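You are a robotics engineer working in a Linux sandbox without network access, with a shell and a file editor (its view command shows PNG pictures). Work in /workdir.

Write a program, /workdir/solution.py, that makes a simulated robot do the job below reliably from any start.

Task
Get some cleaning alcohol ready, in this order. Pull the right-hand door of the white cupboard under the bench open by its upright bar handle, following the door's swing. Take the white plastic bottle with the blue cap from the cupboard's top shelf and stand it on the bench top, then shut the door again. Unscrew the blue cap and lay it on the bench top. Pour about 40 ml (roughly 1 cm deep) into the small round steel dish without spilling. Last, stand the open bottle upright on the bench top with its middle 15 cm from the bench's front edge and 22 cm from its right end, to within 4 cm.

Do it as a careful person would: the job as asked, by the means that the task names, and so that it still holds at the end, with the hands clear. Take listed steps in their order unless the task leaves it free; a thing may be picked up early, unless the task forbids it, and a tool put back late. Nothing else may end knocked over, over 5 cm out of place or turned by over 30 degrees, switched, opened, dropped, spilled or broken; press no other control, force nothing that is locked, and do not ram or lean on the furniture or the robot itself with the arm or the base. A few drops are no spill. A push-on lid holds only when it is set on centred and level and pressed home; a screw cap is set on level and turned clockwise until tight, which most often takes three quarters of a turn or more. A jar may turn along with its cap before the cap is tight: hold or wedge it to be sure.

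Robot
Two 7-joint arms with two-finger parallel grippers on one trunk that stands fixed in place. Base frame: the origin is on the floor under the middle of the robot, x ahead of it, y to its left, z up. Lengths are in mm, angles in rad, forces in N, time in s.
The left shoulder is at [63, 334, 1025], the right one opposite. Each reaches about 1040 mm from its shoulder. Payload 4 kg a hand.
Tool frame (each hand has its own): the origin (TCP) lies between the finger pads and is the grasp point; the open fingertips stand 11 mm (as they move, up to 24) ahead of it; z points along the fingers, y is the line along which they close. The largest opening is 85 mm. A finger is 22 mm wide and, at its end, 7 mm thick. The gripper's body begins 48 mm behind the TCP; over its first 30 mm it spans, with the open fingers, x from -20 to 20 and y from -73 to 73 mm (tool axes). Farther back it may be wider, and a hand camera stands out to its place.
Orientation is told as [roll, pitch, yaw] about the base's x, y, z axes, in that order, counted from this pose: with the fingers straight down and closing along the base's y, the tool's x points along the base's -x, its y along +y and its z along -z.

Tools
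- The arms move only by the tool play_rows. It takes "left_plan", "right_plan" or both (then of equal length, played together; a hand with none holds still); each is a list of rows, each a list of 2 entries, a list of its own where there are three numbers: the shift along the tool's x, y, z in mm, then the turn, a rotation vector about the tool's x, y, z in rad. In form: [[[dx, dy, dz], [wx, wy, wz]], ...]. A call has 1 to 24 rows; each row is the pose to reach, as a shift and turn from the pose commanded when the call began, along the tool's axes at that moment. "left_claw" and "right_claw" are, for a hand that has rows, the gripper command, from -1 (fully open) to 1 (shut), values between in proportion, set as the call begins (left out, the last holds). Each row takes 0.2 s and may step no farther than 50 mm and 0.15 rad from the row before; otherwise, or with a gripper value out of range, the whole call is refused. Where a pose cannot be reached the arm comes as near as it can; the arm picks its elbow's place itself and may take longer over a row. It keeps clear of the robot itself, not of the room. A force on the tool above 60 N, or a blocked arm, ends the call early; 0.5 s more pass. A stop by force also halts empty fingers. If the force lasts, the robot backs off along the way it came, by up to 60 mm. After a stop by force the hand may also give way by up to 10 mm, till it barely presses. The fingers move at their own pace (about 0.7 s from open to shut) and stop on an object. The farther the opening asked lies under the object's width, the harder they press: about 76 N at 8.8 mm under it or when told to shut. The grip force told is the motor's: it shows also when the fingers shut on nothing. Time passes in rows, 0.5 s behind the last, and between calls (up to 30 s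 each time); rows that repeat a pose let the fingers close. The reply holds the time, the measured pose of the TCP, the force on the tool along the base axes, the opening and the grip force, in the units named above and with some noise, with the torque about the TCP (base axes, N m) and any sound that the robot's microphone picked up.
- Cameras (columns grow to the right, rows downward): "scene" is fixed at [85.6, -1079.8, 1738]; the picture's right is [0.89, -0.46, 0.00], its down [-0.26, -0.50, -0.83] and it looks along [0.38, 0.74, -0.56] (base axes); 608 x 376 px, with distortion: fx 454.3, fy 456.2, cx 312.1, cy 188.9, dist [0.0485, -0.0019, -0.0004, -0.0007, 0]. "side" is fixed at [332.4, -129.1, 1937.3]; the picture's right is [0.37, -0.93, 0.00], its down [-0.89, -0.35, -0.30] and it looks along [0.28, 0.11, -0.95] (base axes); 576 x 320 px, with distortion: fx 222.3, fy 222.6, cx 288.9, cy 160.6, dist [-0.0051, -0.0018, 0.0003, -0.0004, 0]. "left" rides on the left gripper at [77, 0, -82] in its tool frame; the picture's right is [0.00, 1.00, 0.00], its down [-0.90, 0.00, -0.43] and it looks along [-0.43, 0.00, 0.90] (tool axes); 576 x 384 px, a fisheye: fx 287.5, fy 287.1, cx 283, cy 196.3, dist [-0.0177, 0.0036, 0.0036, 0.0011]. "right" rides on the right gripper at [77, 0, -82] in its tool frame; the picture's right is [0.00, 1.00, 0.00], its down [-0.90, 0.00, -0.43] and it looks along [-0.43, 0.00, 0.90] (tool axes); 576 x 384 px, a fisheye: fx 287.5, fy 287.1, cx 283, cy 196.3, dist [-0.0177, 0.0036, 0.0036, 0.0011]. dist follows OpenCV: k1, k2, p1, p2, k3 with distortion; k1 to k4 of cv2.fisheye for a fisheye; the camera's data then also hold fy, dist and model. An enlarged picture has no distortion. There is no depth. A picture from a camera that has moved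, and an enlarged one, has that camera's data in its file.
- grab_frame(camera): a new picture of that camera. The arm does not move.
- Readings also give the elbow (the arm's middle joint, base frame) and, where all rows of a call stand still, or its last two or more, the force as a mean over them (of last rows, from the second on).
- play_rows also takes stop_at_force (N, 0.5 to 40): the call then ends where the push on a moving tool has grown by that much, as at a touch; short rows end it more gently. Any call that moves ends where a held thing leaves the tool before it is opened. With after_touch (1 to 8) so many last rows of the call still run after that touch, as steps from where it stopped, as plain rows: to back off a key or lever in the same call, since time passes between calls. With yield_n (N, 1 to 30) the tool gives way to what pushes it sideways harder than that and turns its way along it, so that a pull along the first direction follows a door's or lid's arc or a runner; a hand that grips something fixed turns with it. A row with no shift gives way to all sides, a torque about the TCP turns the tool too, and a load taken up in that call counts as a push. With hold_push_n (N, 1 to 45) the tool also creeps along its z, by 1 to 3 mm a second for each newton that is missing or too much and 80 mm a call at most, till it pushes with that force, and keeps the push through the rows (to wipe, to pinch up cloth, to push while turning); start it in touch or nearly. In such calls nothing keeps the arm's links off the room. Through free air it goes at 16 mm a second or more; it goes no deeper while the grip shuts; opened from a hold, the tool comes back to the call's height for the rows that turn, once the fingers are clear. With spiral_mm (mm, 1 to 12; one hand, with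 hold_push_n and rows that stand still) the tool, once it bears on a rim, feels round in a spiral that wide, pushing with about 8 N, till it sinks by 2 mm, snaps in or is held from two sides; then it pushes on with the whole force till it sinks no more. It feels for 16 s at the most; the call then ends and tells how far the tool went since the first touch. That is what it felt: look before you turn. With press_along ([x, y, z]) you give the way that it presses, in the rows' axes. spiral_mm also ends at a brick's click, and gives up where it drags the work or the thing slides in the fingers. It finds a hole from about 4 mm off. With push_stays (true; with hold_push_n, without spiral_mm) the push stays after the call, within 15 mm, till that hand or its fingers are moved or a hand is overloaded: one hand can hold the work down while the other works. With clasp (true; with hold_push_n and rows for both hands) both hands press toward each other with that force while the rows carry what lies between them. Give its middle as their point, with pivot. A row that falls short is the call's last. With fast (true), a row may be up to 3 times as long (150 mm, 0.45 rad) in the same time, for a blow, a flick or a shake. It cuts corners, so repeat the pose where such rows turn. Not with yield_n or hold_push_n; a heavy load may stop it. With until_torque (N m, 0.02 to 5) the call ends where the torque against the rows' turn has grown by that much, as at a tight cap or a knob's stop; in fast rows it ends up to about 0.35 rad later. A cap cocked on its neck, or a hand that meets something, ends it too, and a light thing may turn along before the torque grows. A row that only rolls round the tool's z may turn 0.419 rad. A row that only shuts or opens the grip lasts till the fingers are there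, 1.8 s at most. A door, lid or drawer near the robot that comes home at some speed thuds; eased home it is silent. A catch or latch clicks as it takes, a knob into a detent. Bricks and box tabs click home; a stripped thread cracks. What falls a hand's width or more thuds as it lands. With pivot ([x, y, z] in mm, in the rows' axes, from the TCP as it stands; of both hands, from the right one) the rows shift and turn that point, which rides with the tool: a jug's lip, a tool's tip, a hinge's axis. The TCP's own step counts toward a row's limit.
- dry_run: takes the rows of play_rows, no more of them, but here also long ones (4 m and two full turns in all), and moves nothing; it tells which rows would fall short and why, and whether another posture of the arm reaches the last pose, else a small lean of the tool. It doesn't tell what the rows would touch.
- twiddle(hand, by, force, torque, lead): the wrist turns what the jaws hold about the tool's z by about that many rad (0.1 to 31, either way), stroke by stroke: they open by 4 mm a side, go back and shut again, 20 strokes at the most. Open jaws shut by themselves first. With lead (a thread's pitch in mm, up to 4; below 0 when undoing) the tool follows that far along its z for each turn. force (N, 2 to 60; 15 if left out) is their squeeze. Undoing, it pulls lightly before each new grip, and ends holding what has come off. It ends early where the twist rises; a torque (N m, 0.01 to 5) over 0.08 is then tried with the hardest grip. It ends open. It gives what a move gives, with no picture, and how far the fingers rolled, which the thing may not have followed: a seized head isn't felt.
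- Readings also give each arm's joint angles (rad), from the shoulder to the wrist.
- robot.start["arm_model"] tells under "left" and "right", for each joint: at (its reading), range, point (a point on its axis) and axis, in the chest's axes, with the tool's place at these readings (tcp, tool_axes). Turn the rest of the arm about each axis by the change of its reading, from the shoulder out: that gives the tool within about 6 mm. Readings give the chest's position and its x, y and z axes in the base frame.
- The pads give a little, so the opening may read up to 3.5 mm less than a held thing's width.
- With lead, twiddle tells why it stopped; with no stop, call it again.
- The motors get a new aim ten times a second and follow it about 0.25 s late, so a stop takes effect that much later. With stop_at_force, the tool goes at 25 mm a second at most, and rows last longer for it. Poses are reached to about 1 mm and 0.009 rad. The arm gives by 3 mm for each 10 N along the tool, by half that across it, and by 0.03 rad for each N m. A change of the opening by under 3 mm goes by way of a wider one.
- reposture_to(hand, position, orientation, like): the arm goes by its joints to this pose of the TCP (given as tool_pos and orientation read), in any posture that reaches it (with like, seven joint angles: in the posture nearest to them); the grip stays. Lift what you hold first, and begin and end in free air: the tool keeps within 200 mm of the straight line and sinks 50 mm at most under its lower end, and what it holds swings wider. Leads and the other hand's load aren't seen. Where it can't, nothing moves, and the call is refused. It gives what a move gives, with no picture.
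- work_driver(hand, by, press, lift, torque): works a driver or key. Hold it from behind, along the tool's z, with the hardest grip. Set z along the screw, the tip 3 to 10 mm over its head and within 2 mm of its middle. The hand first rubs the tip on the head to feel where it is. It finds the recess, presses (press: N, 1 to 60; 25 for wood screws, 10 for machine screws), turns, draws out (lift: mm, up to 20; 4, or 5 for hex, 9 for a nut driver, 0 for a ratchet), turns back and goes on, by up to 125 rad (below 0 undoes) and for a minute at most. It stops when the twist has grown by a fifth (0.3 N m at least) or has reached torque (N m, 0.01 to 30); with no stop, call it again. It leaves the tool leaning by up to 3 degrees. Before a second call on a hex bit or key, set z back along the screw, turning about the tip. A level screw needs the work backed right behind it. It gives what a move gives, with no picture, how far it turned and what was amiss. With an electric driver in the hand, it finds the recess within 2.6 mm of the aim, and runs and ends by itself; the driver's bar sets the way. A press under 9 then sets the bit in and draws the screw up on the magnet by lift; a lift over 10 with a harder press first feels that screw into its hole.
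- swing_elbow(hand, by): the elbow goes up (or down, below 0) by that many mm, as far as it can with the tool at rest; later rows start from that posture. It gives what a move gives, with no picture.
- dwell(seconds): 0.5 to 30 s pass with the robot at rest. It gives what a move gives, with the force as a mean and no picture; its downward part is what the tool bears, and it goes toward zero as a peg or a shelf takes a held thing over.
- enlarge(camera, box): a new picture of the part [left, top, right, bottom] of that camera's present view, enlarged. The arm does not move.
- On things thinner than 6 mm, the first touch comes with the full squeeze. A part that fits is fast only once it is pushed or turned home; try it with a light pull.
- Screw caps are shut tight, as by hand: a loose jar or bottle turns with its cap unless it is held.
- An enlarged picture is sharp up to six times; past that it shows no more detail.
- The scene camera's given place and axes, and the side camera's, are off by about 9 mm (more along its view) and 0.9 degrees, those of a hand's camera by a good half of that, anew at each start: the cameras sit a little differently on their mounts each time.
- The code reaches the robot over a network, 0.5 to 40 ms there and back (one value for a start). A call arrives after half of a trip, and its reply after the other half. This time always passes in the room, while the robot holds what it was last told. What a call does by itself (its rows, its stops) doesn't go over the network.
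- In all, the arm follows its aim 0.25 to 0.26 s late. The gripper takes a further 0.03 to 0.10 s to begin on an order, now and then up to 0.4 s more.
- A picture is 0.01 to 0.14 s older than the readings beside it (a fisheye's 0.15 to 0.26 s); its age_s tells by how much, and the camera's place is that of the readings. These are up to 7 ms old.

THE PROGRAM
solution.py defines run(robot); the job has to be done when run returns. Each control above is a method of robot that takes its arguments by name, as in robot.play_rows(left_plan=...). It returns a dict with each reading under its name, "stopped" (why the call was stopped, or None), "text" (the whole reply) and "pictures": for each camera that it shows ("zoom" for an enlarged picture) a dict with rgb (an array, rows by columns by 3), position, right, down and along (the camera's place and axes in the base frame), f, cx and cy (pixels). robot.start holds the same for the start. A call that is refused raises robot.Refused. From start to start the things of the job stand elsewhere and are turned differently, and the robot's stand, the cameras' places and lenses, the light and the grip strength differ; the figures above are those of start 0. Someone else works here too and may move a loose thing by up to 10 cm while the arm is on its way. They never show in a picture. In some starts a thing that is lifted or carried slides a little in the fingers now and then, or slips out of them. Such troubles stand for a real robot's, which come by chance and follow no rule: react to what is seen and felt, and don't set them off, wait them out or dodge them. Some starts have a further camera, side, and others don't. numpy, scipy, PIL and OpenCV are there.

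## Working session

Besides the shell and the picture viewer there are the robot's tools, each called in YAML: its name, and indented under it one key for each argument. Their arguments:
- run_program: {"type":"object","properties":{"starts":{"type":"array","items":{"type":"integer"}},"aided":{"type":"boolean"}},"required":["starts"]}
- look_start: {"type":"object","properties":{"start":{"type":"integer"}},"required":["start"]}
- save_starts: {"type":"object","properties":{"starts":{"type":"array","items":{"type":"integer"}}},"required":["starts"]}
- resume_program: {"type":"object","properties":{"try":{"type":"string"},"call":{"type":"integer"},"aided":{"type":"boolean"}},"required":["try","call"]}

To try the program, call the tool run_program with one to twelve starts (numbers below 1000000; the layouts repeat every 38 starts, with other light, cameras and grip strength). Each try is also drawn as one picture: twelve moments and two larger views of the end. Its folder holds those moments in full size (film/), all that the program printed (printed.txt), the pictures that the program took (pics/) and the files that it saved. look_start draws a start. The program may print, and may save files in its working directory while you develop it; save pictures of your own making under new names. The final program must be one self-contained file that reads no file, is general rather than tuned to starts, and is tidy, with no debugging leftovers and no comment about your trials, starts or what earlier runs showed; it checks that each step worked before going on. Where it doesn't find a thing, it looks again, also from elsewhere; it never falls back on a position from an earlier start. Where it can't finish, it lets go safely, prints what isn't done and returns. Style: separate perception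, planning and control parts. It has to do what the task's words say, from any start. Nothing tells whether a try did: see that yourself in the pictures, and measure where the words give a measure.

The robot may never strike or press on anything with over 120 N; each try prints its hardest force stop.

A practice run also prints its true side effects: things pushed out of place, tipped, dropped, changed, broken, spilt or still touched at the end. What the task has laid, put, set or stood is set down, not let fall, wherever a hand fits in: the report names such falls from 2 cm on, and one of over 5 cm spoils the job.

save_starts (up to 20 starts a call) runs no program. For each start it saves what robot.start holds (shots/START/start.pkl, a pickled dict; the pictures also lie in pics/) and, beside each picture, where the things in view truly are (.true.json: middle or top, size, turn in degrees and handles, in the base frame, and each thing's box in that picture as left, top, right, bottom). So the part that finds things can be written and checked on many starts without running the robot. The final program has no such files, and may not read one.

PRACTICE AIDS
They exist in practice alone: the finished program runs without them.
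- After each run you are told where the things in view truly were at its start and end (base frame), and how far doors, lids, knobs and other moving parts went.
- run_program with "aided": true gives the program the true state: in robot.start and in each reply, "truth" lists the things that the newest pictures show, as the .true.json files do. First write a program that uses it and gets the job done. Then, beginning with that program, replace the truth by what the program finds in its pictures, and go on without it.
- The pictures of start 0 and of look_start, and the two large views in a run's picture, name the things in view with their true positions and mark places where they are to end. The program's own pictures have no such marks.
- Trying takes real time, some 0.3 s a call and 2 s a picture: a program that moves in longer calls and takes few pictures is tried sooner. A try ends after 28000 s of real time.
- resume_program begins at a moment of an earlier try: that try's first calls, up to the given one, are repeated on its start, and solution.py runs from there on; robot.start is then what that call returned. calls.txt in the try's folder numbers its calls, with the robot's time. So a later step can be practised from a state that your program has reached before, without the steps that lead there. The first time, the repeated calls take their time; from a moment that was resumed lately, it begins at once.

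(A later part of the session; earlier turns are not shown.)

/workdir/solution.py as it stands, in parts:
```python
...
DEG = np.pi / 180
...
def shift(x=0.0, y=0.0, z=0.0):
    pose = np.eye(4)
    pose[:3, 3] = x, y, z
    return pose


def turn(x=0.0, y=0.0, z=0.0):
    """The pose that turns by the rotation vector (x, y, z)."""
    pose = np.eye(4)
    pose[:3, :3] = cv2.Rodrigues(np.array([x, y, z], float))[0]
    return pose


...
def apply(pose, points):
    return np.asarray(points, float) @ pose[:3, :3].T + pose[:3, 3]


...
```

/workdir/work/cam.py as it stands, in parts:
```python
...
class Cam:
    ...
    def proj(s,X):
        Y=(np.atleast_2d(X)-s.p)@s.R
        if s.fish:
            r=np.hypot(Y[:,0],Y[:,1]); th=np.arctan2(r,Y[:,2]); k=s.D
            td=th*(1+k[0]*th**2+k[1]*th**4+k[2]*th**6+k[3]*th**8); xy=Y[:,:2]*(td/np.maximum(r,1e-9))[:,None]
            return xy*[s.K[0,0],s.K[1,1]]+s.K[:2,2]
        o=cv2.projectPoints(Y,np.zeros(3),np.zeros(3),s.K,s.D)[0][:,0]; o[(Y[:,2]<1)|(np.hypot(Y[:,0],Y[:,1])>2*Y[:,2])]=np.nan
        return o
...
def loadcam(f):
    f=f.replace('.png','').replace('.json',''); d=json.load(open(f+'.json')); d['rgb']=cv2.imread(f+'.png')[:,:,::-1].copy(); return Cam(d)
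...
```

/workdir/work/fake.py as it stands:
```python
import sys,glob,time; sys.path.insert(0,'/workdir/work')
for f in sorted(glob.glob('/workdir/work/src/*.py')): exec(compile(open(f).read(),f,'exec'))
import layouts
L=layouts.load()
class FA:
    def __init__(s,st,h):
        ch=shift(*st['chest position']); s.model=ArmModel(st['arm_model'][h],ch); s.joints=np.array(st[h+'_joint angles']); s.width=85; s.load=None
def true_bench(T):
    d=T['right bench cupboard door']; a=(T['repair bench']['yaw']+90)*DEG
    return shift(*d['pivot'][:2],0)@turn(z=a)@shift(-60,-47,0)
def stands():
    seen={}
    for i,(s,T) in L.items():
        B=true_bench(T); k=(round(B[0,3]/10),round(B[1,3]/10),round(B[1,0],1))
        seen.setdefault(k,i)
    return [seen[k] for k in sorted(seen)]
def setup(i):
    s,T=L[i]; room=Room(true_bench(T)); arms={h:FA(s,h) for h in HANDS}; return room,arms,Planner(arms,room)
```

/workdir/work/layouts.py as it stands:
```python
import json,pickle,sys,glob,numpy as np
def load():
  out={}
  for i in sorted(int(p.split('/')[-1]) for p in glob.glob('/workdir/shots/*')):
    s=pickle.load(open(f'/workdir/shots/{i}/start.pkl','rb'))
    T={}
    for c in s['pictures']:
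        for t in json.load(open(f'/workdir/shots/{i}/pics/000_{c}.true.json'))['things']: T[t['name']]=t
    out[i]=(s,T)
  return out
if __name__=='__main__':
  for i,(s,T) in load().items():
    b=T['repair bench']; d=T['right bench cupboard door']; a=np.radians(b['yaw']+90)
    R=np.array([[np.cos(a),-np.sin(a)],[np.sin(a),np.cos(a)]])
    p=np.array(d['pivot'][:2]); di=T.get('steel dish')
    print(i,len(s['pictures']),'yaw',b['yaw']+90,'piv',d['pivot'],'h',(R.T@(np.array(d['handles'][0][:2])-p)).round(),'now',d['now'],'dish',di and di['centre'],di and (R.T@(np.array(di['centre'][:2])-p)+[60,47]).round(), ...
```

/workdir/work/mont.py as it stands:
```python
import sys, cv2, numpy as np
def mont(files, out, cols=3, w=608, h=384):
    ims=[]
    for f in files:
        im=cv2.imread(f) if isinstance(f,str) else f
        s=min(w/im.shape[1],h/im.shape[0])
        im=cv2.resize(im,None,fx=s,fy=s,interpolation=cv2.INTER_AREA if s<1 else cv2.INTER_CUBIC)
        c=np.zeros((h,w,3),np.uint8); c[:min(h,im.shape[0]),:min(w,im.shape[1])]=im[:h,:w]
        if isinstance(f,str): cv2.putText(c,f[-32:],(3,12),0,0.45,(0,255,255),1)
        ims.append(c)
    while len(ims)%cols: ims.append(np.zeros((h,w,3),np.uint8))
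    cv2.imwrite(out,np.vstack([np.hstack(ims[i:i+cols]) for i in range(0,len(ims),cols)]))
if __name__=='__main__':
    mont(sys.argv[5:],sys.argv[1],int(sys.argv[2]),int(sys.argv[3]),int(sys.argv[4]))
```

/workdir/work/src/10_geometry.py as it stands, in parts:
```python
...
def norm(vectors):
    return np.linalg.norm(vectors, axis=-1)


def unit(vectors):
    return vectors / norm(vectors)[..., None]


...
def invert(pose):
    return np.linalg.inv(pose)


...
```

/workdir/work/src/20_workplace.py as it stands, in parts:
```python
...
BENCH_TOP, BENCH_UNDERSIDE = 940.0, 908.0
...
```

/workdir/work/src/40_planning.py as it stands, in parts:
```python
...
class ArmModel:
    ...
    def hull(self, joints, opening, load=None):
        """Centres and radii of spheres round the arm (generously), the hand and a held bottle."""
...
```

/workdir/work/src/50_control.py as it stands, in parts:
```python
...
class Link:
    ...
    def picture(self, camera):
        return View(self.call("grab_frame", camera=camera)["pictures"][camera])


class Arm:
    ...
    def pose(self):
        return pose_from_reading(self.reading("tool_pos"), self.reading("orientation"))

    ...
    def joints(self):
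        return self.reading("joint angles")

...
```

```bash
cd /workdir/runs/010_start12; grep -v -E "grab_frame|reposture|seconds': 0.5|'steel" printed.txt | sed -E 's/ q\[[^]]*\]//; s/.size.: \[[^]]*\], //; s/\| right_mean.*//' | awk '/TILT/{t=1} !(t&&/lid/)' | cut -c1-400 | head -72;  ls pics/*.png | tr '\n' ' ' | sed 's#pics/##g; s/.png//g'
```

```text
19.906299803977035
   #4 t=281.1 [198] play_rows L [614.0, -104.6, 1018.2] F[-0.7, 0.5, -1.8] T[-0.03, 0.01, -0.01] w50.9/59.7 
begin right 90 1.0 [ 0.09  0.56 -0.64  0.88  0.36  1.57  1.34] 2 0.0
   #7 t=288.1 [205] play_rows {'right_claw': -0.29} R [592.5, -115.9, 1147.9] F[-1.0, 0.2, 0.0] T[-0.03, -0.01, 0.0] w55.3/0.0 
   #10 t=290.4 [208] play_rows R [600.0, -113.0, 1108.9] F[0.1, -0.1, -0.1] T[0.01, 0.0, 0.03] w55.3/0.0 
   #16 t=293.7 [214] play_rows {'right_claw': 0.36} R [599.7, -112.7, 1109.5] F[-0.4, 0.3, 0.5] T[-0.01, 0.01, 0.0] w29.9/21.0 
   #17 t=295.2 [216] dwell {'seconds': 1}  left_mean force: [0.2, -0.05, -1.73] 
   #18 t=342.6 [265] twiddle {'by': -12, 'force': 40, 'lead': -3} R [596.5, -114.0, 1119.2] F[0.0, 0.0, -0.2] T[0.05, 0.0, 0.0] w29.9/77.4 fingers rolled: -7.871 | strokes: 5 | stopped: it has come off its thread and is still held
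: [[1.0, 0.0, 0.0], [0.0, 1.0, 0.0], [0.0, 0.0, 1.0]]
fingers rolled: -7.871
strokes: 5
stopped: it has come off its thread and is still held
{'name': 'alcohol bottle', 'centre': [614.0, -105.0, 1025.0], 'yaw': 124.0, 'tilt': 12, 'foot_top_z': [947.0, 1104.0]}
{'name': 'lid', 'centre': [600.0, -113.0, 1102.0], 'yaw': -146.0, 'tilt': 12, 'foot_top_z': [1090.0, 1113.0]}
   #21 t=345.9 [271] play_rows R [588.2, -116.4, 1157.8] F[-0.6, -0.2, 0.2] T[-0.01, 0.01, 0.04] w29.9/78.1 
{'name': 'alcohol bottle', 'centre': [614.0, -105.0, 1025.0], 'yaw': 124.0, 'tilt': 12, 'foot_top_z': [947.0, 1104.0]}
{'name': 'lid', 'centre': [592.0, -115.0, 1141.0], 'yaw': -146.0, 'tilt': 12, 'foot_top_z': [1129.0, 1152.0]}
   #24 t=348.6 [275] play_rows R [656.1, -111.2, 1176.2] F[0.0, 0.8, -0.8] T[0.02, 0.01, 0.03] w29.9/77.8 right hand out of reach, approached as far as the arm can: row 3 (row 3: joint 7 at its end (1 is at the shoulder); short by 5.0 mm and 0.0 rad)
   #25 t=351.3 [279] play_rows R [657.8, -110.7, 1019.3] F[3.0, 1.1, 5.3] T[0.02, 0.24, -0.03] w29.9/77.6 
   #26 t=352.8 [281] play_rows {'stop_at_force': 4} R [657.0, -111.6, 1017.5] F[1.2, 1.0, 1.0] T[-0.02, 0.1, -0.02] w29.9/78.0 stopped in row 5 (right hand): the force on the tool changed by as much as was asked; the commanded pose now lies on the row's line, as far along as the tool got
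   #27 t=354.1 [282] play_rows {'right_claw': -0.18} R [657.1, -112.2, 1016.5] F[4.1, -0.4, 1.4] T[0.02, 0.2, -0.06] w50.1/0.1 
   #28 t=355.5 [284] play_rows R [654.5, -111.4, 1116.0] F[0.6, -0.2, -1.3] T[-0.01, 0.01, 0.01] w50.1/0.1 
{'name': 'alcohol bottle', 'centre': [613.0, -107.0, 1020.0], 'yaw': 124.0, 'tilt': 12, 'foot_top_z': [942.0, 1098.0]}
{'name': 'lid', 'centre': [664.0, -113.0, 948.0], 'yaw': -144.0, 'tilt': 0, 'foot_top_z': [940.0, 956.0]}
begin right None 0.84 [-0.87 -0.01  0.11  1.22  0.01  1.75 -0.06] 3 0.0
   #36 t=370.4 [299] play_rows L [624.7, -102.3, 1051.4] F[-0.3, -0.2, -1.6] T[-0.01, 0.01, 0.01] w49.5/48.5 
   #37 t=401.0 [320] dwell {'seconds': 30}  left_mean force: [-0.03, 0.04, -1.5] 
   #38 t=406.3 [326] play_rows L [662.1, 92.1, 1045.2] F[-0.2, -0.6, -1.2] T[-0.03, -0.01, -0.03] w49.5/48.1 
   #39 t=408.4 [328] play_rows L [650.1, 106.9, 1028.3] F[-0.3, 0.5, -2.5] T[-0.02, -0.03, -0.03] w49.5/47.7 
   #40 t=438.9 [351] dwell {'seconds': 30}  left_mean force: [0.03, -0.04, -1.49] 
{'name': 'alcohol bottle', 'centre': [655.0, 103.0, 1032.0], 'yaw': 121.0, 'tilt': 50, 'foot_top_z': [963.0, 1101.0]}
{'name': 'lid', 'centre': [664.0, -113.0, 948.0], 'yaw': -144.0, 'tilt': 0, 'foot_top_z': [940.0, 956.0]}
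   #45 t=444.4 [358] play_rows L [647.5, 110.7, 1018.4] F[0.7, 0.1, -2.0] T[-0.02, 0.0, -0.03] w49.5/48.1 
TILT 58
   #46 t=459.9 [370] dwell {'seconds': 15}  left_mean force: [-0.06, 0.0, -1.49] 
{'name': 'alcohol bottle', 'centre': [653.0, 107.0, 1021.0], 'yaw': 119.0, 'tilt': 58, 'foot_top_z': [958.0, 1085.0]}
   #49 t=461.7 [373] play_rows L [645.2, 111.7, 1015.0] F[-0.2, -0.4, -0.9] T[-0.02, 0.01, 0.02] w49.5/47.7 
TILT 61
   #50 t=477.2 [386] dwell {'seconds': 15}  left_mean force: [0.06, -0.03, -1.5] 
{'name': 'alcohol bottle', 'centre': [651.0, 108.0, 1018.0], 'yaw': 119.0, 'tilt': 61, 'foot_top_z': [957.0, 1078.0]}
   #53 t=478.9 [390] play_rows L [645.2, 113.8, 1011.4] F[-0.2, 0.3, -1.5] T[0.01, -0.03, -0.02] w49.5/47.6 
TILT 64
   #54 t=494.5 [402] dwell {'seconds': 15}  left_mean force: [0.01, 0.0, -1.52] 
{'name': 'alcohol bottle', 'centre': [651.0, 110.0, 1014.0], 'yaw': 118.0, 'tilt': 64, 'foot_top_z': [956.0, 1071.0]}
   #57 t=496.4 [407] play_rows L [644.5, 113.5, 1007.6] F[-0.3, -0.4, -2.4] T[-0.01, 0.01, -0.01] w49.5/48.0 
TILT 67
   #58 t=511.9 [423] dwell {'seconds': 15}  left_mean force: [-0.01, 0.02, -1.51] 
{'name': 'alcohol bottle', 'centre': [650.0, 110.0, 1009.0], 'yaw': 116.0, 'tilt': 68, 'foot_top_z': [955.0, 1064.0]}
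   #61 t=513.7 [434] play_rows L [644.3, 114.6, 1003.2] F[-0.5, 0.6, -1.9] T[-0.06, 0.02, 0.03] w49.5/47.9 
TILT 70
   #62 t=529.2 [450] dwell {'seconds': 15}  left_mean force: [-0.07, 0.03, -1.44] 
{'name': 'alcohol bottle', 'centre': [650.0, 111.0, 1005.0], 'yaw': 114.0, 'tilt': 70, 'foot_top_z': [954.0, 1057.0]}
   #65 t=531.0 [461] play_rows L [642.6, 116.0, 999.5] F[-0.8, 0.4, -1.4] T[-0.02, -0.01, -0.02] w49.5/48.1 
TILT 73
   #66 t=546.5 [476] dwell {'seconds': 15}  left_mean force: [-0.06, 0.01, -1.49] 
{'name': 'alcohol bottle', 'centre': [648.0, 112.0, 1001.0], 'yaw': 112.0, 'tilt': 73, 'foot_top_z': [952.0, 1049.0]}
   #69 t=548.3 [489] play_rows L [643.9, 115.0, 1001.8] F[0.3, 0.4, -1.5] T[-0.02, -0.06, -0.01] w49.5/47.4 
TILT 76
   #70 t=563.8 [505] dwell {'seconds': 15}  left_mean force: [-0.09, 0.03, -1.47] 
{'name': 'alcohol bottle', 'centre': [650.0, 111.0, 1003.0], 'yaw': 109.0, 'tilt': 77, 'foot_top_z': [958.0, 1047.0]}
   #73 t=565.6 [517] play_rows L [643.5, 115.7, 1006.0] F[-0.3, 0.0, -1.2] T[-0.01, 0.04, 0.01] w49.5/47.9 
TILT 79
   #74 t=581.1 [625] dwell {'seconds': 15}  left_mean force: [-0.02, 0.02, -1.41] 
{'name': 'alcohol bottle', 'centre': [649.0, 112.0, 1007.0], 'yaw': 103.0, 'tilt': 79, 'foot_top_z': [965.0, 1048.0]}
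   #77 t=582.9 [642] play_rows L [642.5, 116.6, 1010.7] F[0.2, 0.8, -1.5] T[-0.03, -0.05, 0.02] w49.5/47.8 
TILT 82
   #78 t=598.4 [699] dwell {'seconds': 15}  left_mean force: [-0.01, 0.06, -1.34] 
{'name': 'alcohol bottle', 'centre': [648.0, 113.0, 1011.0], 'yaw': 95.0, 'tilt': 82, 'foot_top_z': [973.0, 1049.0]}
   #81 t=600.2 [713] play_rows L [643.0, 115.4, 1015.7] F[-0.1, -0.4, -1.2] T[0.01, -0.01, 0.02] w49.5/47.5 
TILT 85
   #82 t=615.7 [759] dwell {'seconds': 15}  left_mean force: [0.06, 0.07, -1.06] 
{'name': 'alcohol bottle', 'centre': [649.0, 111.0, 1015.0], 'yaw': 82.0, 'tilt': 85, 'foot_top_z': [981.0, 1049.0]}
185_left 186_scene 187_side 188_left 194_right 197_right 199_left 200_scene 206_left 209_left 216_right 231_left 233_right 236_left 237_right 241_left 242_right 245_left 246_right 250_left 251_right 254_left 255_right 259_left 260_right 263_left 264_right 268_left 269_right 272_left 273_right 277_left 278_right 281_left 282_right 
```

```bash
cd /workdir/runs/010_start12/pics; python3 /workdir/work/mont.py /workdir/work/m.png 3 576 384 188_left.png 194_right.png 199_left.png 209_left.png 268_left.png 269_right.png 277_left.png 278_right.png 282_right.png
```

```text
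(no output)
```

View /workdir/work/m.png

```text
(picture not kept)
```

```bash
cd /workdir; ls work work/src runs
cat > /tmp/t.py <<'E'
exec(open('/workdir/work/fake.py').read())
from cam import *
from mont import mont
def circ(im,c,F,r,z,sc,col=(0,255,0)):
    a=np.linspace(0,2*np.pi,41); P=c.proj(apply(F,np.c_[r*np.cos(a),r*np.sin(a),0*a+z]))
    for p in P: cv2.circle(im,tuple((((p+.5)*sc-.5)).round().astype(int)),1,col,-1)
ims=[]
for f,F,bx,C in(('188_left',shift(630,-98,940),(130,10,420,290),[(15,152),(15,136),(15,133),(26,100),(26,80)]),
               ('209_left',shift(614,-105,1025.5)@turn(z=25*DEG)@turn(y=-12*DEG)@shift(z=-74),(130,10,420,290),[(12,148),(15,133),(26,100),(26,80)]),
               ('277_left',shift(704,51,940),(330,0,576,200),[(40,32),(38,2),(38,12)]),('281_left',shift(704,51,940),(330,0,576,200),[(40,32),(38,2),(38,12)])):
    c=loadcam('runs/010_start12/pics/'+f); sc=3; im=cv2.resize(c.rgb[:,:,::-1],None,fx=sc,fy=sc,interpolation=cv2.INTER_CUBIC)
    for r,z in C: circ(im,c,F,r,z,sc)
    ims.append(im[bx[1]*sc:bx[3]*sc,bx[0]*sc:bx[2]*sc])
mont(ims,'work/m.png',2,620,520)
E
python3 /tmp/t.py
```

```text
runs:
003_start38
004_start0
005_start0
005_start2
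005_start6
005_start8
006_start0
006_start12
006_start5
007_start5
008_start5
009_start5
010_start12

work:
am.py
base0.py
cam.py
dev.py
e1.py
e2.py
e3.py
e4.py
e5.py
fake.py
layouts.py
m.png
mont.py
src

work/src:
10_geometry.py
20_workplace.py
40_planning.py
50_control.py
```

View /workdir/work/m.png

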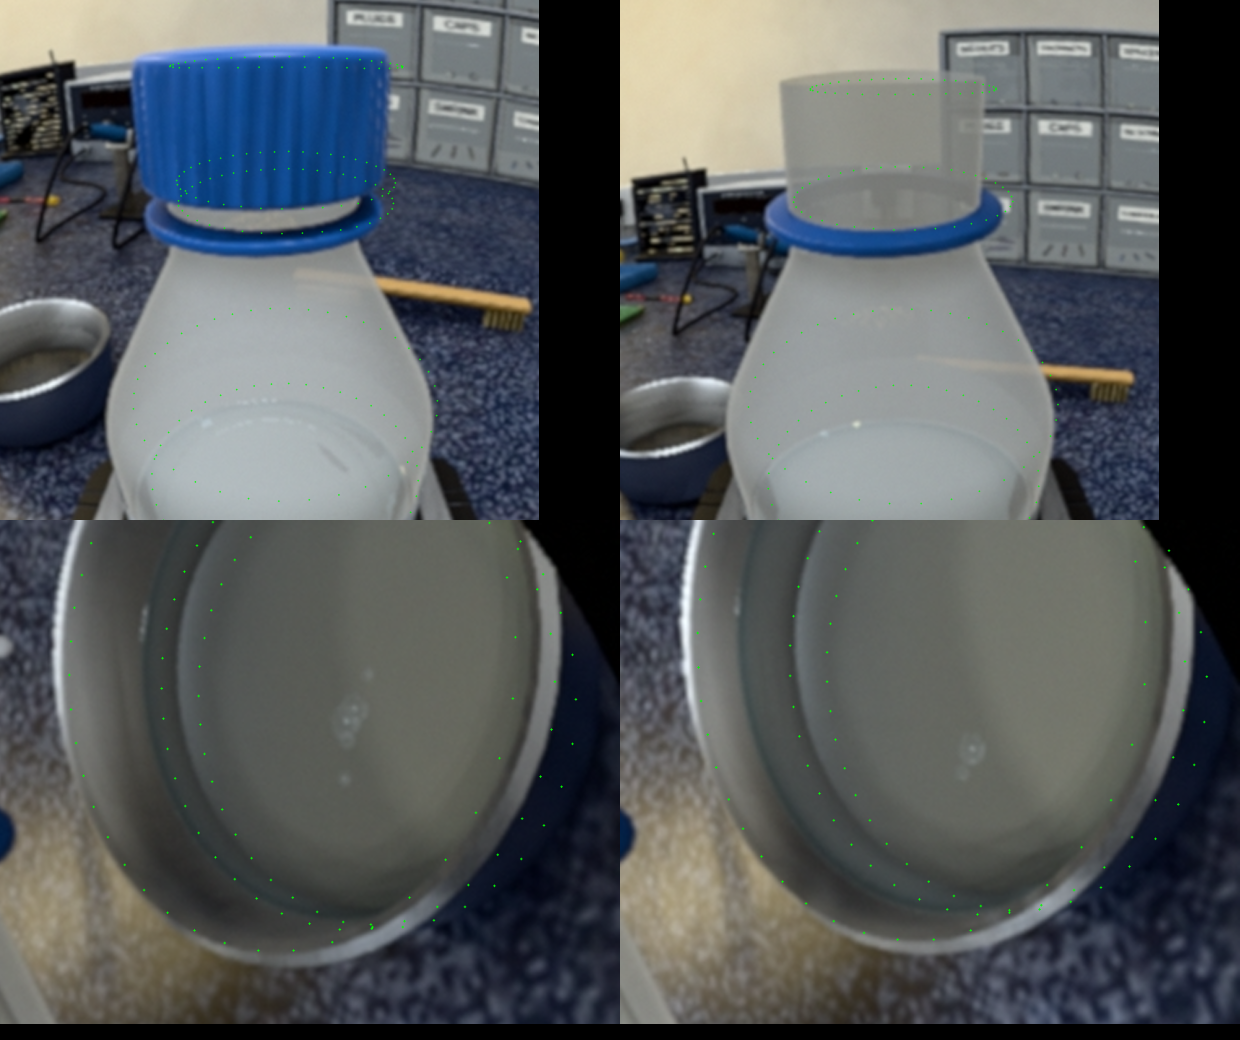

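```bash
cd /workdir && cat > work/src/30_perception.py <<'E'
# ======================================================================================
# Perception
# ======================================================================================

class View:
    """A picture with its camera. Pixels that show no part of the room are NaN in `colour`."""

    def __init__(self, picture, mount=np.eye(4), hulls=()):
        stated = shift(*picture["position"])
        stated[:3, :3] = np.array([picture["right"], picture["down"], picture["along"]]).T
        self.stated, self.pose = stated, stated @ mount
        self.matrix = np.array([[picture["f"], 0, picture["cx"]],
                                [0, picture.get("fy", picture["f"]), picture["cy"]], [0, 0, 1.0]])
        self.distortion = np.array(picture.get("dist", np.zeros(5)), float)
        self.fisheye = picture.get("model") == "fisheye"
        self.rgb = np.asarray(picture["rgb"], np.float32)
        self.colour = np.log(self.rgb + 12)
        self.colour[self.covered(hulls)] = np.nan
        self.grey = self.colour.mean(2)

    @property
    def position(self):
        return self.pose[:3, 3]

    def rays(self, pixels):
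        undistort = cv2.fisheye.undistortPoints if self.fisheye else cv2.undistortPoints
        flat = undistort(np.array(pixels, float).reshape(-1, 1, 2), self.matrix, self.distortion)[:, 0]
        return unit(np.c_[flat, np.ones(len(flat))]) @ self.pose[:3, :3].T

    def covered(self, hulls):
        """Mask of the pixels beyond the lens's circle or behind the robot's hull spheres."""
        height, width = self.rgb.shape[:2]
        rows, columns = np.mgrid[2:height:4, 2:width:4]
        rays = self.rays(np.dstack([columns, rows]))
        mask = rays @ self.pose[:3, 2] < np.cos(59 * DEG)
        for centres, radii in hulls:
            offsets = centres - self.position
            outside = norm(offsets) > radii
            tangents = np.sqrt(norm(offsets[outside]) ** 2 - radii[outside] ** 2)
            mask |= (rays @ offsets[outside].T > tangents).any(1)
        return cv2.resize(mask.reshape(rows.shape).astype(np.uint8), (width, height)) > 0

    def project(self, points):
        x, y, z = np.moveaxis((points - self.position) @ self.pose[:3, :3], -1, 0)
        if self.fisheye:
            radius = np.hypot(x, y) + 1e-9
            angle = np.arctan2(radius, z)
            scale = angle * np.polyval([*self.distortion[::-1], 1], angle ** 2) / radius
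            x, y = x * scale, y * scale
        else:
            k1, k2, p1, p2, k3 = self.distortion
            depth = np.maximum(z, 0.45 * np.hypot(x, y) + 1e-9)
            x, y = x / depth, y / depth
            square = x * x + y * y
            scale = np.polyval([k3, k2, k1, 1], square) + 2 * p1 * y + 2 * p2 * x
            x, y = x * scale + p2 * square, y * scale + p1 * square
        return np.stack([x, y], -1) * np.diag(self.matrix)[:2] + self.matrix[:2, 2]

    def sample(self, image, points):
        """The image's values at a two-dimensional array of points; NaN where they aren't seen."""
        return cv2.remap(image, self.project(points).astype(np.float32), None, cv2.INTER_LINEAR,
                         borderMode=cv2.BORDER_CONSTANT, borderValue=(np.nan,) * 3)

    def meet(self, pixels, height):
        """Where the pixels' rays meet the level plane at that height."""
        rays = self.rays(pixels)
        return self.position + rays * ((height - self.position[2]) / rays[:, 2:])


def lattice(frame, xs, ys, zs):
    """A grid of points in a frame; one of the three coordinates is a single value."""
    return apply(frame, np.stack(np.meshgrid(xs, ys, zs, indexing="ij"), -1).squeeze())


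def blur(image, sigma):
    """Gaussian smoothing that leaves out, and keeps, the NaN pixels."""
    seen = np.isfinite(image)
    total = cv2.GaussianBlur(np.nan_to_num(image), (0, 0), sigma)
    return np.where(seen, total / (cv2.GaussianBlur(seen.astype(np.float32), (0, 0), sigma) + 1e-6), np.nan)


def small_motion(values):
    """The pose given by three shifts in mm and three turns in hundredths of a radian."""
    return shift(*values[:3]) @ turn(*np.divide(values[3:6], 100))


def find_bench(views):
    """The bench frame, roughly: the corner that encloses most of what looks like its dark blue top."""
    cell, depth, length = 15.0, 40, 70
    ticks = np.arange(-2100, 2100, cell)
    evidence = np.zeros((len(ticks), len(ticks)), np.float32)
    for view in views:
        smooth = blur(view.colour, 1.5)
        white = np.nanmean(smooth[view.grey >= np.nanpercentile(view.grey, 75)], axis=0)
        relative = smooth - white
        bluish = np.clip((relative[..., 2] - relative[..., 0] - 0.2) / 0.15, 0, 1)
        bright = np.clip((relative.mean(2) + 0.55) / 0.2, 0, 1)
        vote = (bluish * (1 - bright) - bright).astype(np.float32)
        evidence += np.nan_to_num(view.sample(vote, lattice(np.eye(4), ticks, ticks, BENCH_TOP)))
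    best, bench = 0.25 * depth * length, None
    for heading in np.arange(-90, 91, 1.5) * DEG:
        cells = (lattice(turn(z=heading), ticks, ticks, 0)[..., 1::-1] - ticks[0]) / cell
        turned = cv2.remap(evidence, cells.astype(np.float32), None, cv2.INTER_LINEAR)
        inside = cv2.boxFilter(turned, -1, (length, depth), anchor=(0, 0), normalize=False)
        around = cv2.boxFilter(turned, -1, (length + 8, depth + 8), anchor=(8, 8), normalize=False) - inside
        score = inside - 2 * around
        if score.max() > best:
            row, column = np.unravel_index(score.argmax(), score.shape)
            best, bench = score.max(), turn(z=heading) @ shift(ticks[row], ticks[column])
    return bench


def fit_bench_edges(views, bench, reach):
    """The bench frame fitted to the top's front and right edges, sought within `reach`; or None."""
    across, along = np.linspace(-reach, reach, 121), np.arange(20, 620, 2.0)
    found = []
    for view, axis in product(views, (0, 1)):
        from_outside = apply(invert(bench), view.position)[axis] < 0
        height = BENCH_UNDERSIDE if from_outside else BENCH_TOP
        strip = lattice(bench, along, across, height) if axis else lattice(bench, across, along, height).swapaxes(0, 1)
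        profiles = np.exp(view.sample(view.grey, strip)).reshape(-1, 10, len(across)).mean(1)
        drops = np.nan_to_num(-ndimage.gaussian_filter1d(profiles, 2, order=1))
        for place, profile, drop in zip(along.reshape(-1, 10).mean(1), profiles, drops):
            edge = 15 + drop[15:-15].argmax()
            if profile[edge - 15:edge].mean() > 1.35 * profile[edge:edge + 15].mean():
                found.append((axis, place, across[edge]))
    if not found:
        return None
    axis, place, offset = np.array(found).T
    design = np.c_[1 - axis, axis, (2 * axis - 1) * place / 100]
    fit = optimize.least_squares(lambda x: design @ x - offset, np.zeros(3), loss="soft_l1", f_scale=0.5)
    agreeing = axis[np.abs(fit.fun) < reach / 8]
    if (agreeing == 0).sum() < 10 or (agreeing == 1).sum() < 4:
        return None
    return bench @ shift(*fit.x[:2]) @ turn(z=fit.x[2] / 100)


E
cat > /tmp/t.py <<'E'
exec(open('/workdir/work/fake.py').read())
np.set_printoptions(suppress=True,precision=1)
def err(B,T):
    if B is None: return None
    D=invert(T)@B; return np.array([D[0,3],D[1,3],np.arctan2(D[1,0],D[0,0])/DEG]).round(1).tolist()
for i,(s,T) in L.items():
    room,arms,P=setup(i); H=[(c[0],r) for c,r in (a.model.hull(a.joints[None],85) for a in arms.values())]
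    t=time.time(); V={c:View(p,hulls=H) for c,p in s['pictures'].items()}; out=[]
    for cams in (V,('scene','left','right')):
        vs=[V[c] for c in cams]; B=find_bench(vs); out+=[err(B,room.bench),B is not None and err(fit_bench_edges(vs,B,80),room.bench)]
    print(i,*out,round(time.time()-t,1))
E
python3 /tmp/t.py
```

```text
0 [-20.0, -75.0, 0.0] [6.8, -16.4, 0.2] [-48.2, -90.9, -1.5] None 0.8
1 [-25.0, -34.0, 0.0] [4.5, -1.5, -0.6] [-50.0, -21.1, -1.5] [-0.8, -29.5, -1.0] 0.7
2 [-5.0, -19.0, 0.0] [-1.1, 2.1, 0.1] [-5.0, -19.0, 0.0] [-1.7, 0.1, -0.2] 0.7
3 [-30.0, -139.0, 0.0] None [-30.0, -139.0, 0.0] None 0.6
4 [-35.0, -29.0, 0.0] [-6.4, -5.0, 0.0] [-242.1, 140.6, -34.5] None 0.6
5 [-52.9, 7.1, -4.5] [-4.2, -5.9, -0.5] [-60.7, 7.3, -3.0] [-15.7, -6.7, -1.6] 0.6
6 [-19.9, -4.1, -0.0] [4.0, -6.9, 0.6] [-84.6, 9.8, -6.0] [-5.1, -11.2, -0.3] 0.7
7 [-35.0, 11.0, 0.0] [-2.2, 8.7, -0.3] [-35.0, -4.0, 0.0] [-5.3, 7.2, 0.5] 0.7
8 [-20.0, 1.0, 0.0] [-2.9, 2.2, -0.4] [-30.8, 3.6, -1.5] [-2.3, 1.4, -0.5] 0.7
9 [-35.0, -89.0, 0.0] None [-196.4, 88.8, -27.0] [-86.6, -22.5, -6.8] 0.7
10 [-10.0, -14.0, 0.0] [-0.5, -14.6, -0.1] [-32.2, -12.7, -1.5] [-7.4, -15.1, -1.1] 0.7
11 [-15.0, 5.0, 0.0] [-6.4, 3.9, 0.3] [-30.0, 5.0, 0.0] [-2.8, 3.7, 0.2] 0.6
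12 [-184.3, 70.0, -28.5] [-70.3, -49.6, -4.9] [-101.0, 30.2, -12.0] [-28.0, -0.9, -2.5] 0.7
13 [-25.0, -4.0, 0.0] [-7.0, 5.0, -1.4] [-49.3, 8.8, -1.5] [10.0, -8.1, -0.3] 0.7
14 [-30.0, -69.0, 0.0] [-7.0, -63.5, -2.3] [-30.0, -69.0, 0.0] [-9.1, -63.5, -2.3] 0.7
15 [-25.0, 0.0, 0.0] [-8.1, 9.9, -0.6] [-25.0, 0.0, 0.0] [-2.7, 22.8, 0.1] 0.7
16 [-15.0, 6.0, 0.0] [-3.8, -3.5, 0.5] [-15.0, 6.0, 0.0] [1.5, 6.6, 0.2] 0.7
17 [-20.0, -15.0, 0.0] [3.0, -0.6, 0.3] [-82.4, -15.9, -4.5] [-9.1, -0.5, -0.8] 0.7
18 [-32.2, -12.7, -1.5] [2.6, 0.0, 0.4] [-32.2, -12.7, -1.5] [-0.0, 0.4, -0.2] 0.7
19 [-15.0, 6.0, 0.0] [18.2, 1.3, 1.8] [-30.0, 6.0, 0.0] [18.7, 8.7, 2.2] 0.7
20 [-25.0, 1.0, 0.0] [0.9, 0.4, 0.6] [-25.0, 16.0, 0.0] [1.4, 30.5, 1.0] 0.7
21 [-15.0, -10.0, 0.0] [10.1, 0.0, 0.1] [-15.0, -10.0, 0.0] [11.1, 11.1, -0.0] 0.7
22 [-38.0, 6.2, -1.5] [-0.6, 11.1, -0.1] [-59.9, 22.3, -3.0] [-4.9, 32.9, -0.5] 0.7
23 [-20.0, -15.0, 0.0] [-1.9, 5.3, 0.1] [-20.0, -15.0, 0.0] [0.3, 7.0, 0.4] 0.7
24 [-25.0, -104.0, 0.0] None [-49.6, -102.2, -1.5] None 0.7
25 [-20.0, -20.0, 0.0] [-9.9, -1.5, -0.3] [-20.0, -35.0, 0.0] [-9.0, -3.9, -1.1] 0.7
26 [-30.0, -135.0, 0.0] None [-71.7, -103.4, -3.0] None 0.7
27 [-20.0, -10.0, 0.0] [-0.2, 6.7, 0.0] [-20.0, -10.0, 0.0] [-2.6, 6.7, -0.2] 0.7
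28 [-25.0, -4.0, 0.0] [-0.5, 4.6, 0.2] [-25.0, -4.0, 0.0] [-0.0, 5.6, 0.5] 0.6
29 [-30.0, -15.0, 0.0] [-2.6, -2.4, 0.1] [-30.0, -15.0, 0.0] [-3.3, -1.0, 0.1] 0.6
30 [-41.6, -28.8, -1.5] [-3.0, -2.7, -0.3] [-41.6, -28.8, -1.5] [-3.1, -2.2, -0.5] 0.6
31 [-38.9, -6.6, -3.0] [3.4, -10.1, 0.0] [-131.5, 45.6, -15.0] [-24.0, -36.1, -1.3] 0.6
32 [-5.0, -9.0, 0.0] [1.3, -2.9, -0.2] [-20.0, -24.0, 0.0] [-0.0, -6.6, -0.4] 0.6
33 [-20.0, -25.0, 0.0] [-1.7, -3.6, -0.0] [-20.0, -40.0, 0.0] [-4.6, -41.2, -0.7] 0.6
34 [-35.0, 10.0, 0.0] [-1.3, 13.5, 0.5] [-217.2, 157.6, -31.5] None 0.6
35 [-35.0, -30.0, 0.0] [0.5, -19.0, -0.2] [-35.0, -30.0, 0.0] [-6.8, -18.8, -0.9] 0.6
36 [-30.0, -20.4, -1.5] [8.3, -10.0, 0.1] [-162.9, 22.7, -13.5] [-98.1, 40.5, -12.5] 0.6
37 [-28.8, -26.4, -1.5] [-7.1, -9.8, -1.0] [-119.6, 22.9, -13.5] [-23.9, -26.2, -2.0] 0.6
38 [-20.0, -45.0, 0.0] [11.1, -0.6, 0.7] [-20.0, -45.0, 0.0] [11.6, -51.5, -0.1] 0.6
44 [-30.0, -20.5, -1.5] [6.5, -1.0, -0.1] [-29.6, -5.5, -1.5] [-5.3, -26.1, -1.0] 0.6
```

```bash
cd /workdir && ls -la . work work/src && wc -l work/src/*.py work/*.py
```

```text
.:
total 60
drwxr-xr-x  7 agent agent  4096 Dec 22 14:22 .
drwxr-xr-x 22 root  root   4096 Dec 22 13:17 ..
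drwxr-xr-x  2 agent agent  4096 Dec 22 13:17 pics
drwxr-xr-x 15 agent agent  4096 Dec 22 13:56 runs
drwxr-xr-x 42 agent agent  4096 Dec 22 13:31 shots
-rw-r--r--  1 agent agent 26080 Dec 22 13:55 solution.py
drwxr-xr-x  3 agent agent  4096 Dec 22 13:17 start0
drwxr-xr-x  3 agent agent  4096 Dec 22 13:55 work

work:
total 1324
drwxr-xr-x 3 agent agent    4096 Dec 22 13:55 .
drwxr-xr-x 7 agent agent    4096 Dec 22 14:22 ..
-rw-r--r-- 1 agent agent    1521 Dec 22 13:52 am.py
-rw-r--r-- 1 agent agent    3900 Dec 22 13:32 base0.py
-rw-r--r-- 1 agent agent    1992 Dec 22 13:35 cam.py
-rw-r--r-- 1 agent agent    1395 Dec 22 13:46 dev.py
-rw-r--r-- 1 agent agent    1497 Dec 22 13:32 e1.py
-rw-r--r-- 1 agent agent    2427 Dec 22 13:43 e2.py
-rw-r--r-- 1 agent agent    6537 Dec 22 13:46 e3.py
-rw-r--r-- 1 agent agent     698 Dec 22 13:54 e4.py
-rw-r--r-- 1 agent agent    4587 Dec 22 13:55 e5.py
-rw-r--r-- 1 agent agent     852 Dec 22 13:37 fake.py
-rw-r--r-- 1 agent agent    1096 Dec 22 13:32 layouts.py
-rw-r--r-- 1 agent agent 1282307 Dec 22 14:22 m.png
-rw-r--r-- 1 agent agent     758 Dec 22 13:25 mont.py
drwxr-xr-x 2 agent agent    4096 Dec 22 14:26 src

work/src:
total 40
drwxr-xr-x 2 agent agent  4096 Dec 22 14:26 .
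drwxr-xr-x 3 agent agent  4096 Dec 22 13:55 ..
-rw-r--r-- 1 agent agent  3453 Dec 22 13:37 10_geometry.py
-rw-r--r-- 1 agent agent  1916 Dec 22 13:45 20_workplace.py
-rw-r--r-- 1 agent agent  7071 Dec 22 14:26 30_perception.py
-rw-r--r-- 1 agent agent 11053 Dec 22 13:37 40_planning.py
-rw-r--r-- 1 agent agent  3676 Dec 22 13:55 50_control.py
  109 work/src/10_geometry.py
   40 work/src/20_workplace.py
  137 work/src/30_perception.py
  216 work/src/40_planning.py
   88 work/src/50_control.py
    1 work/am.py
   76 work/base0.py
   35 work/cam.py
   25 work/dev.py
   26 work/e1.py
   34 work/e2.py
   83 work/e3.py
   16 work/e4.py
   62 work/e5.py
   18 work/fake.py
   16 work/layouts.py
   14 work/mont.py
  996 total
```

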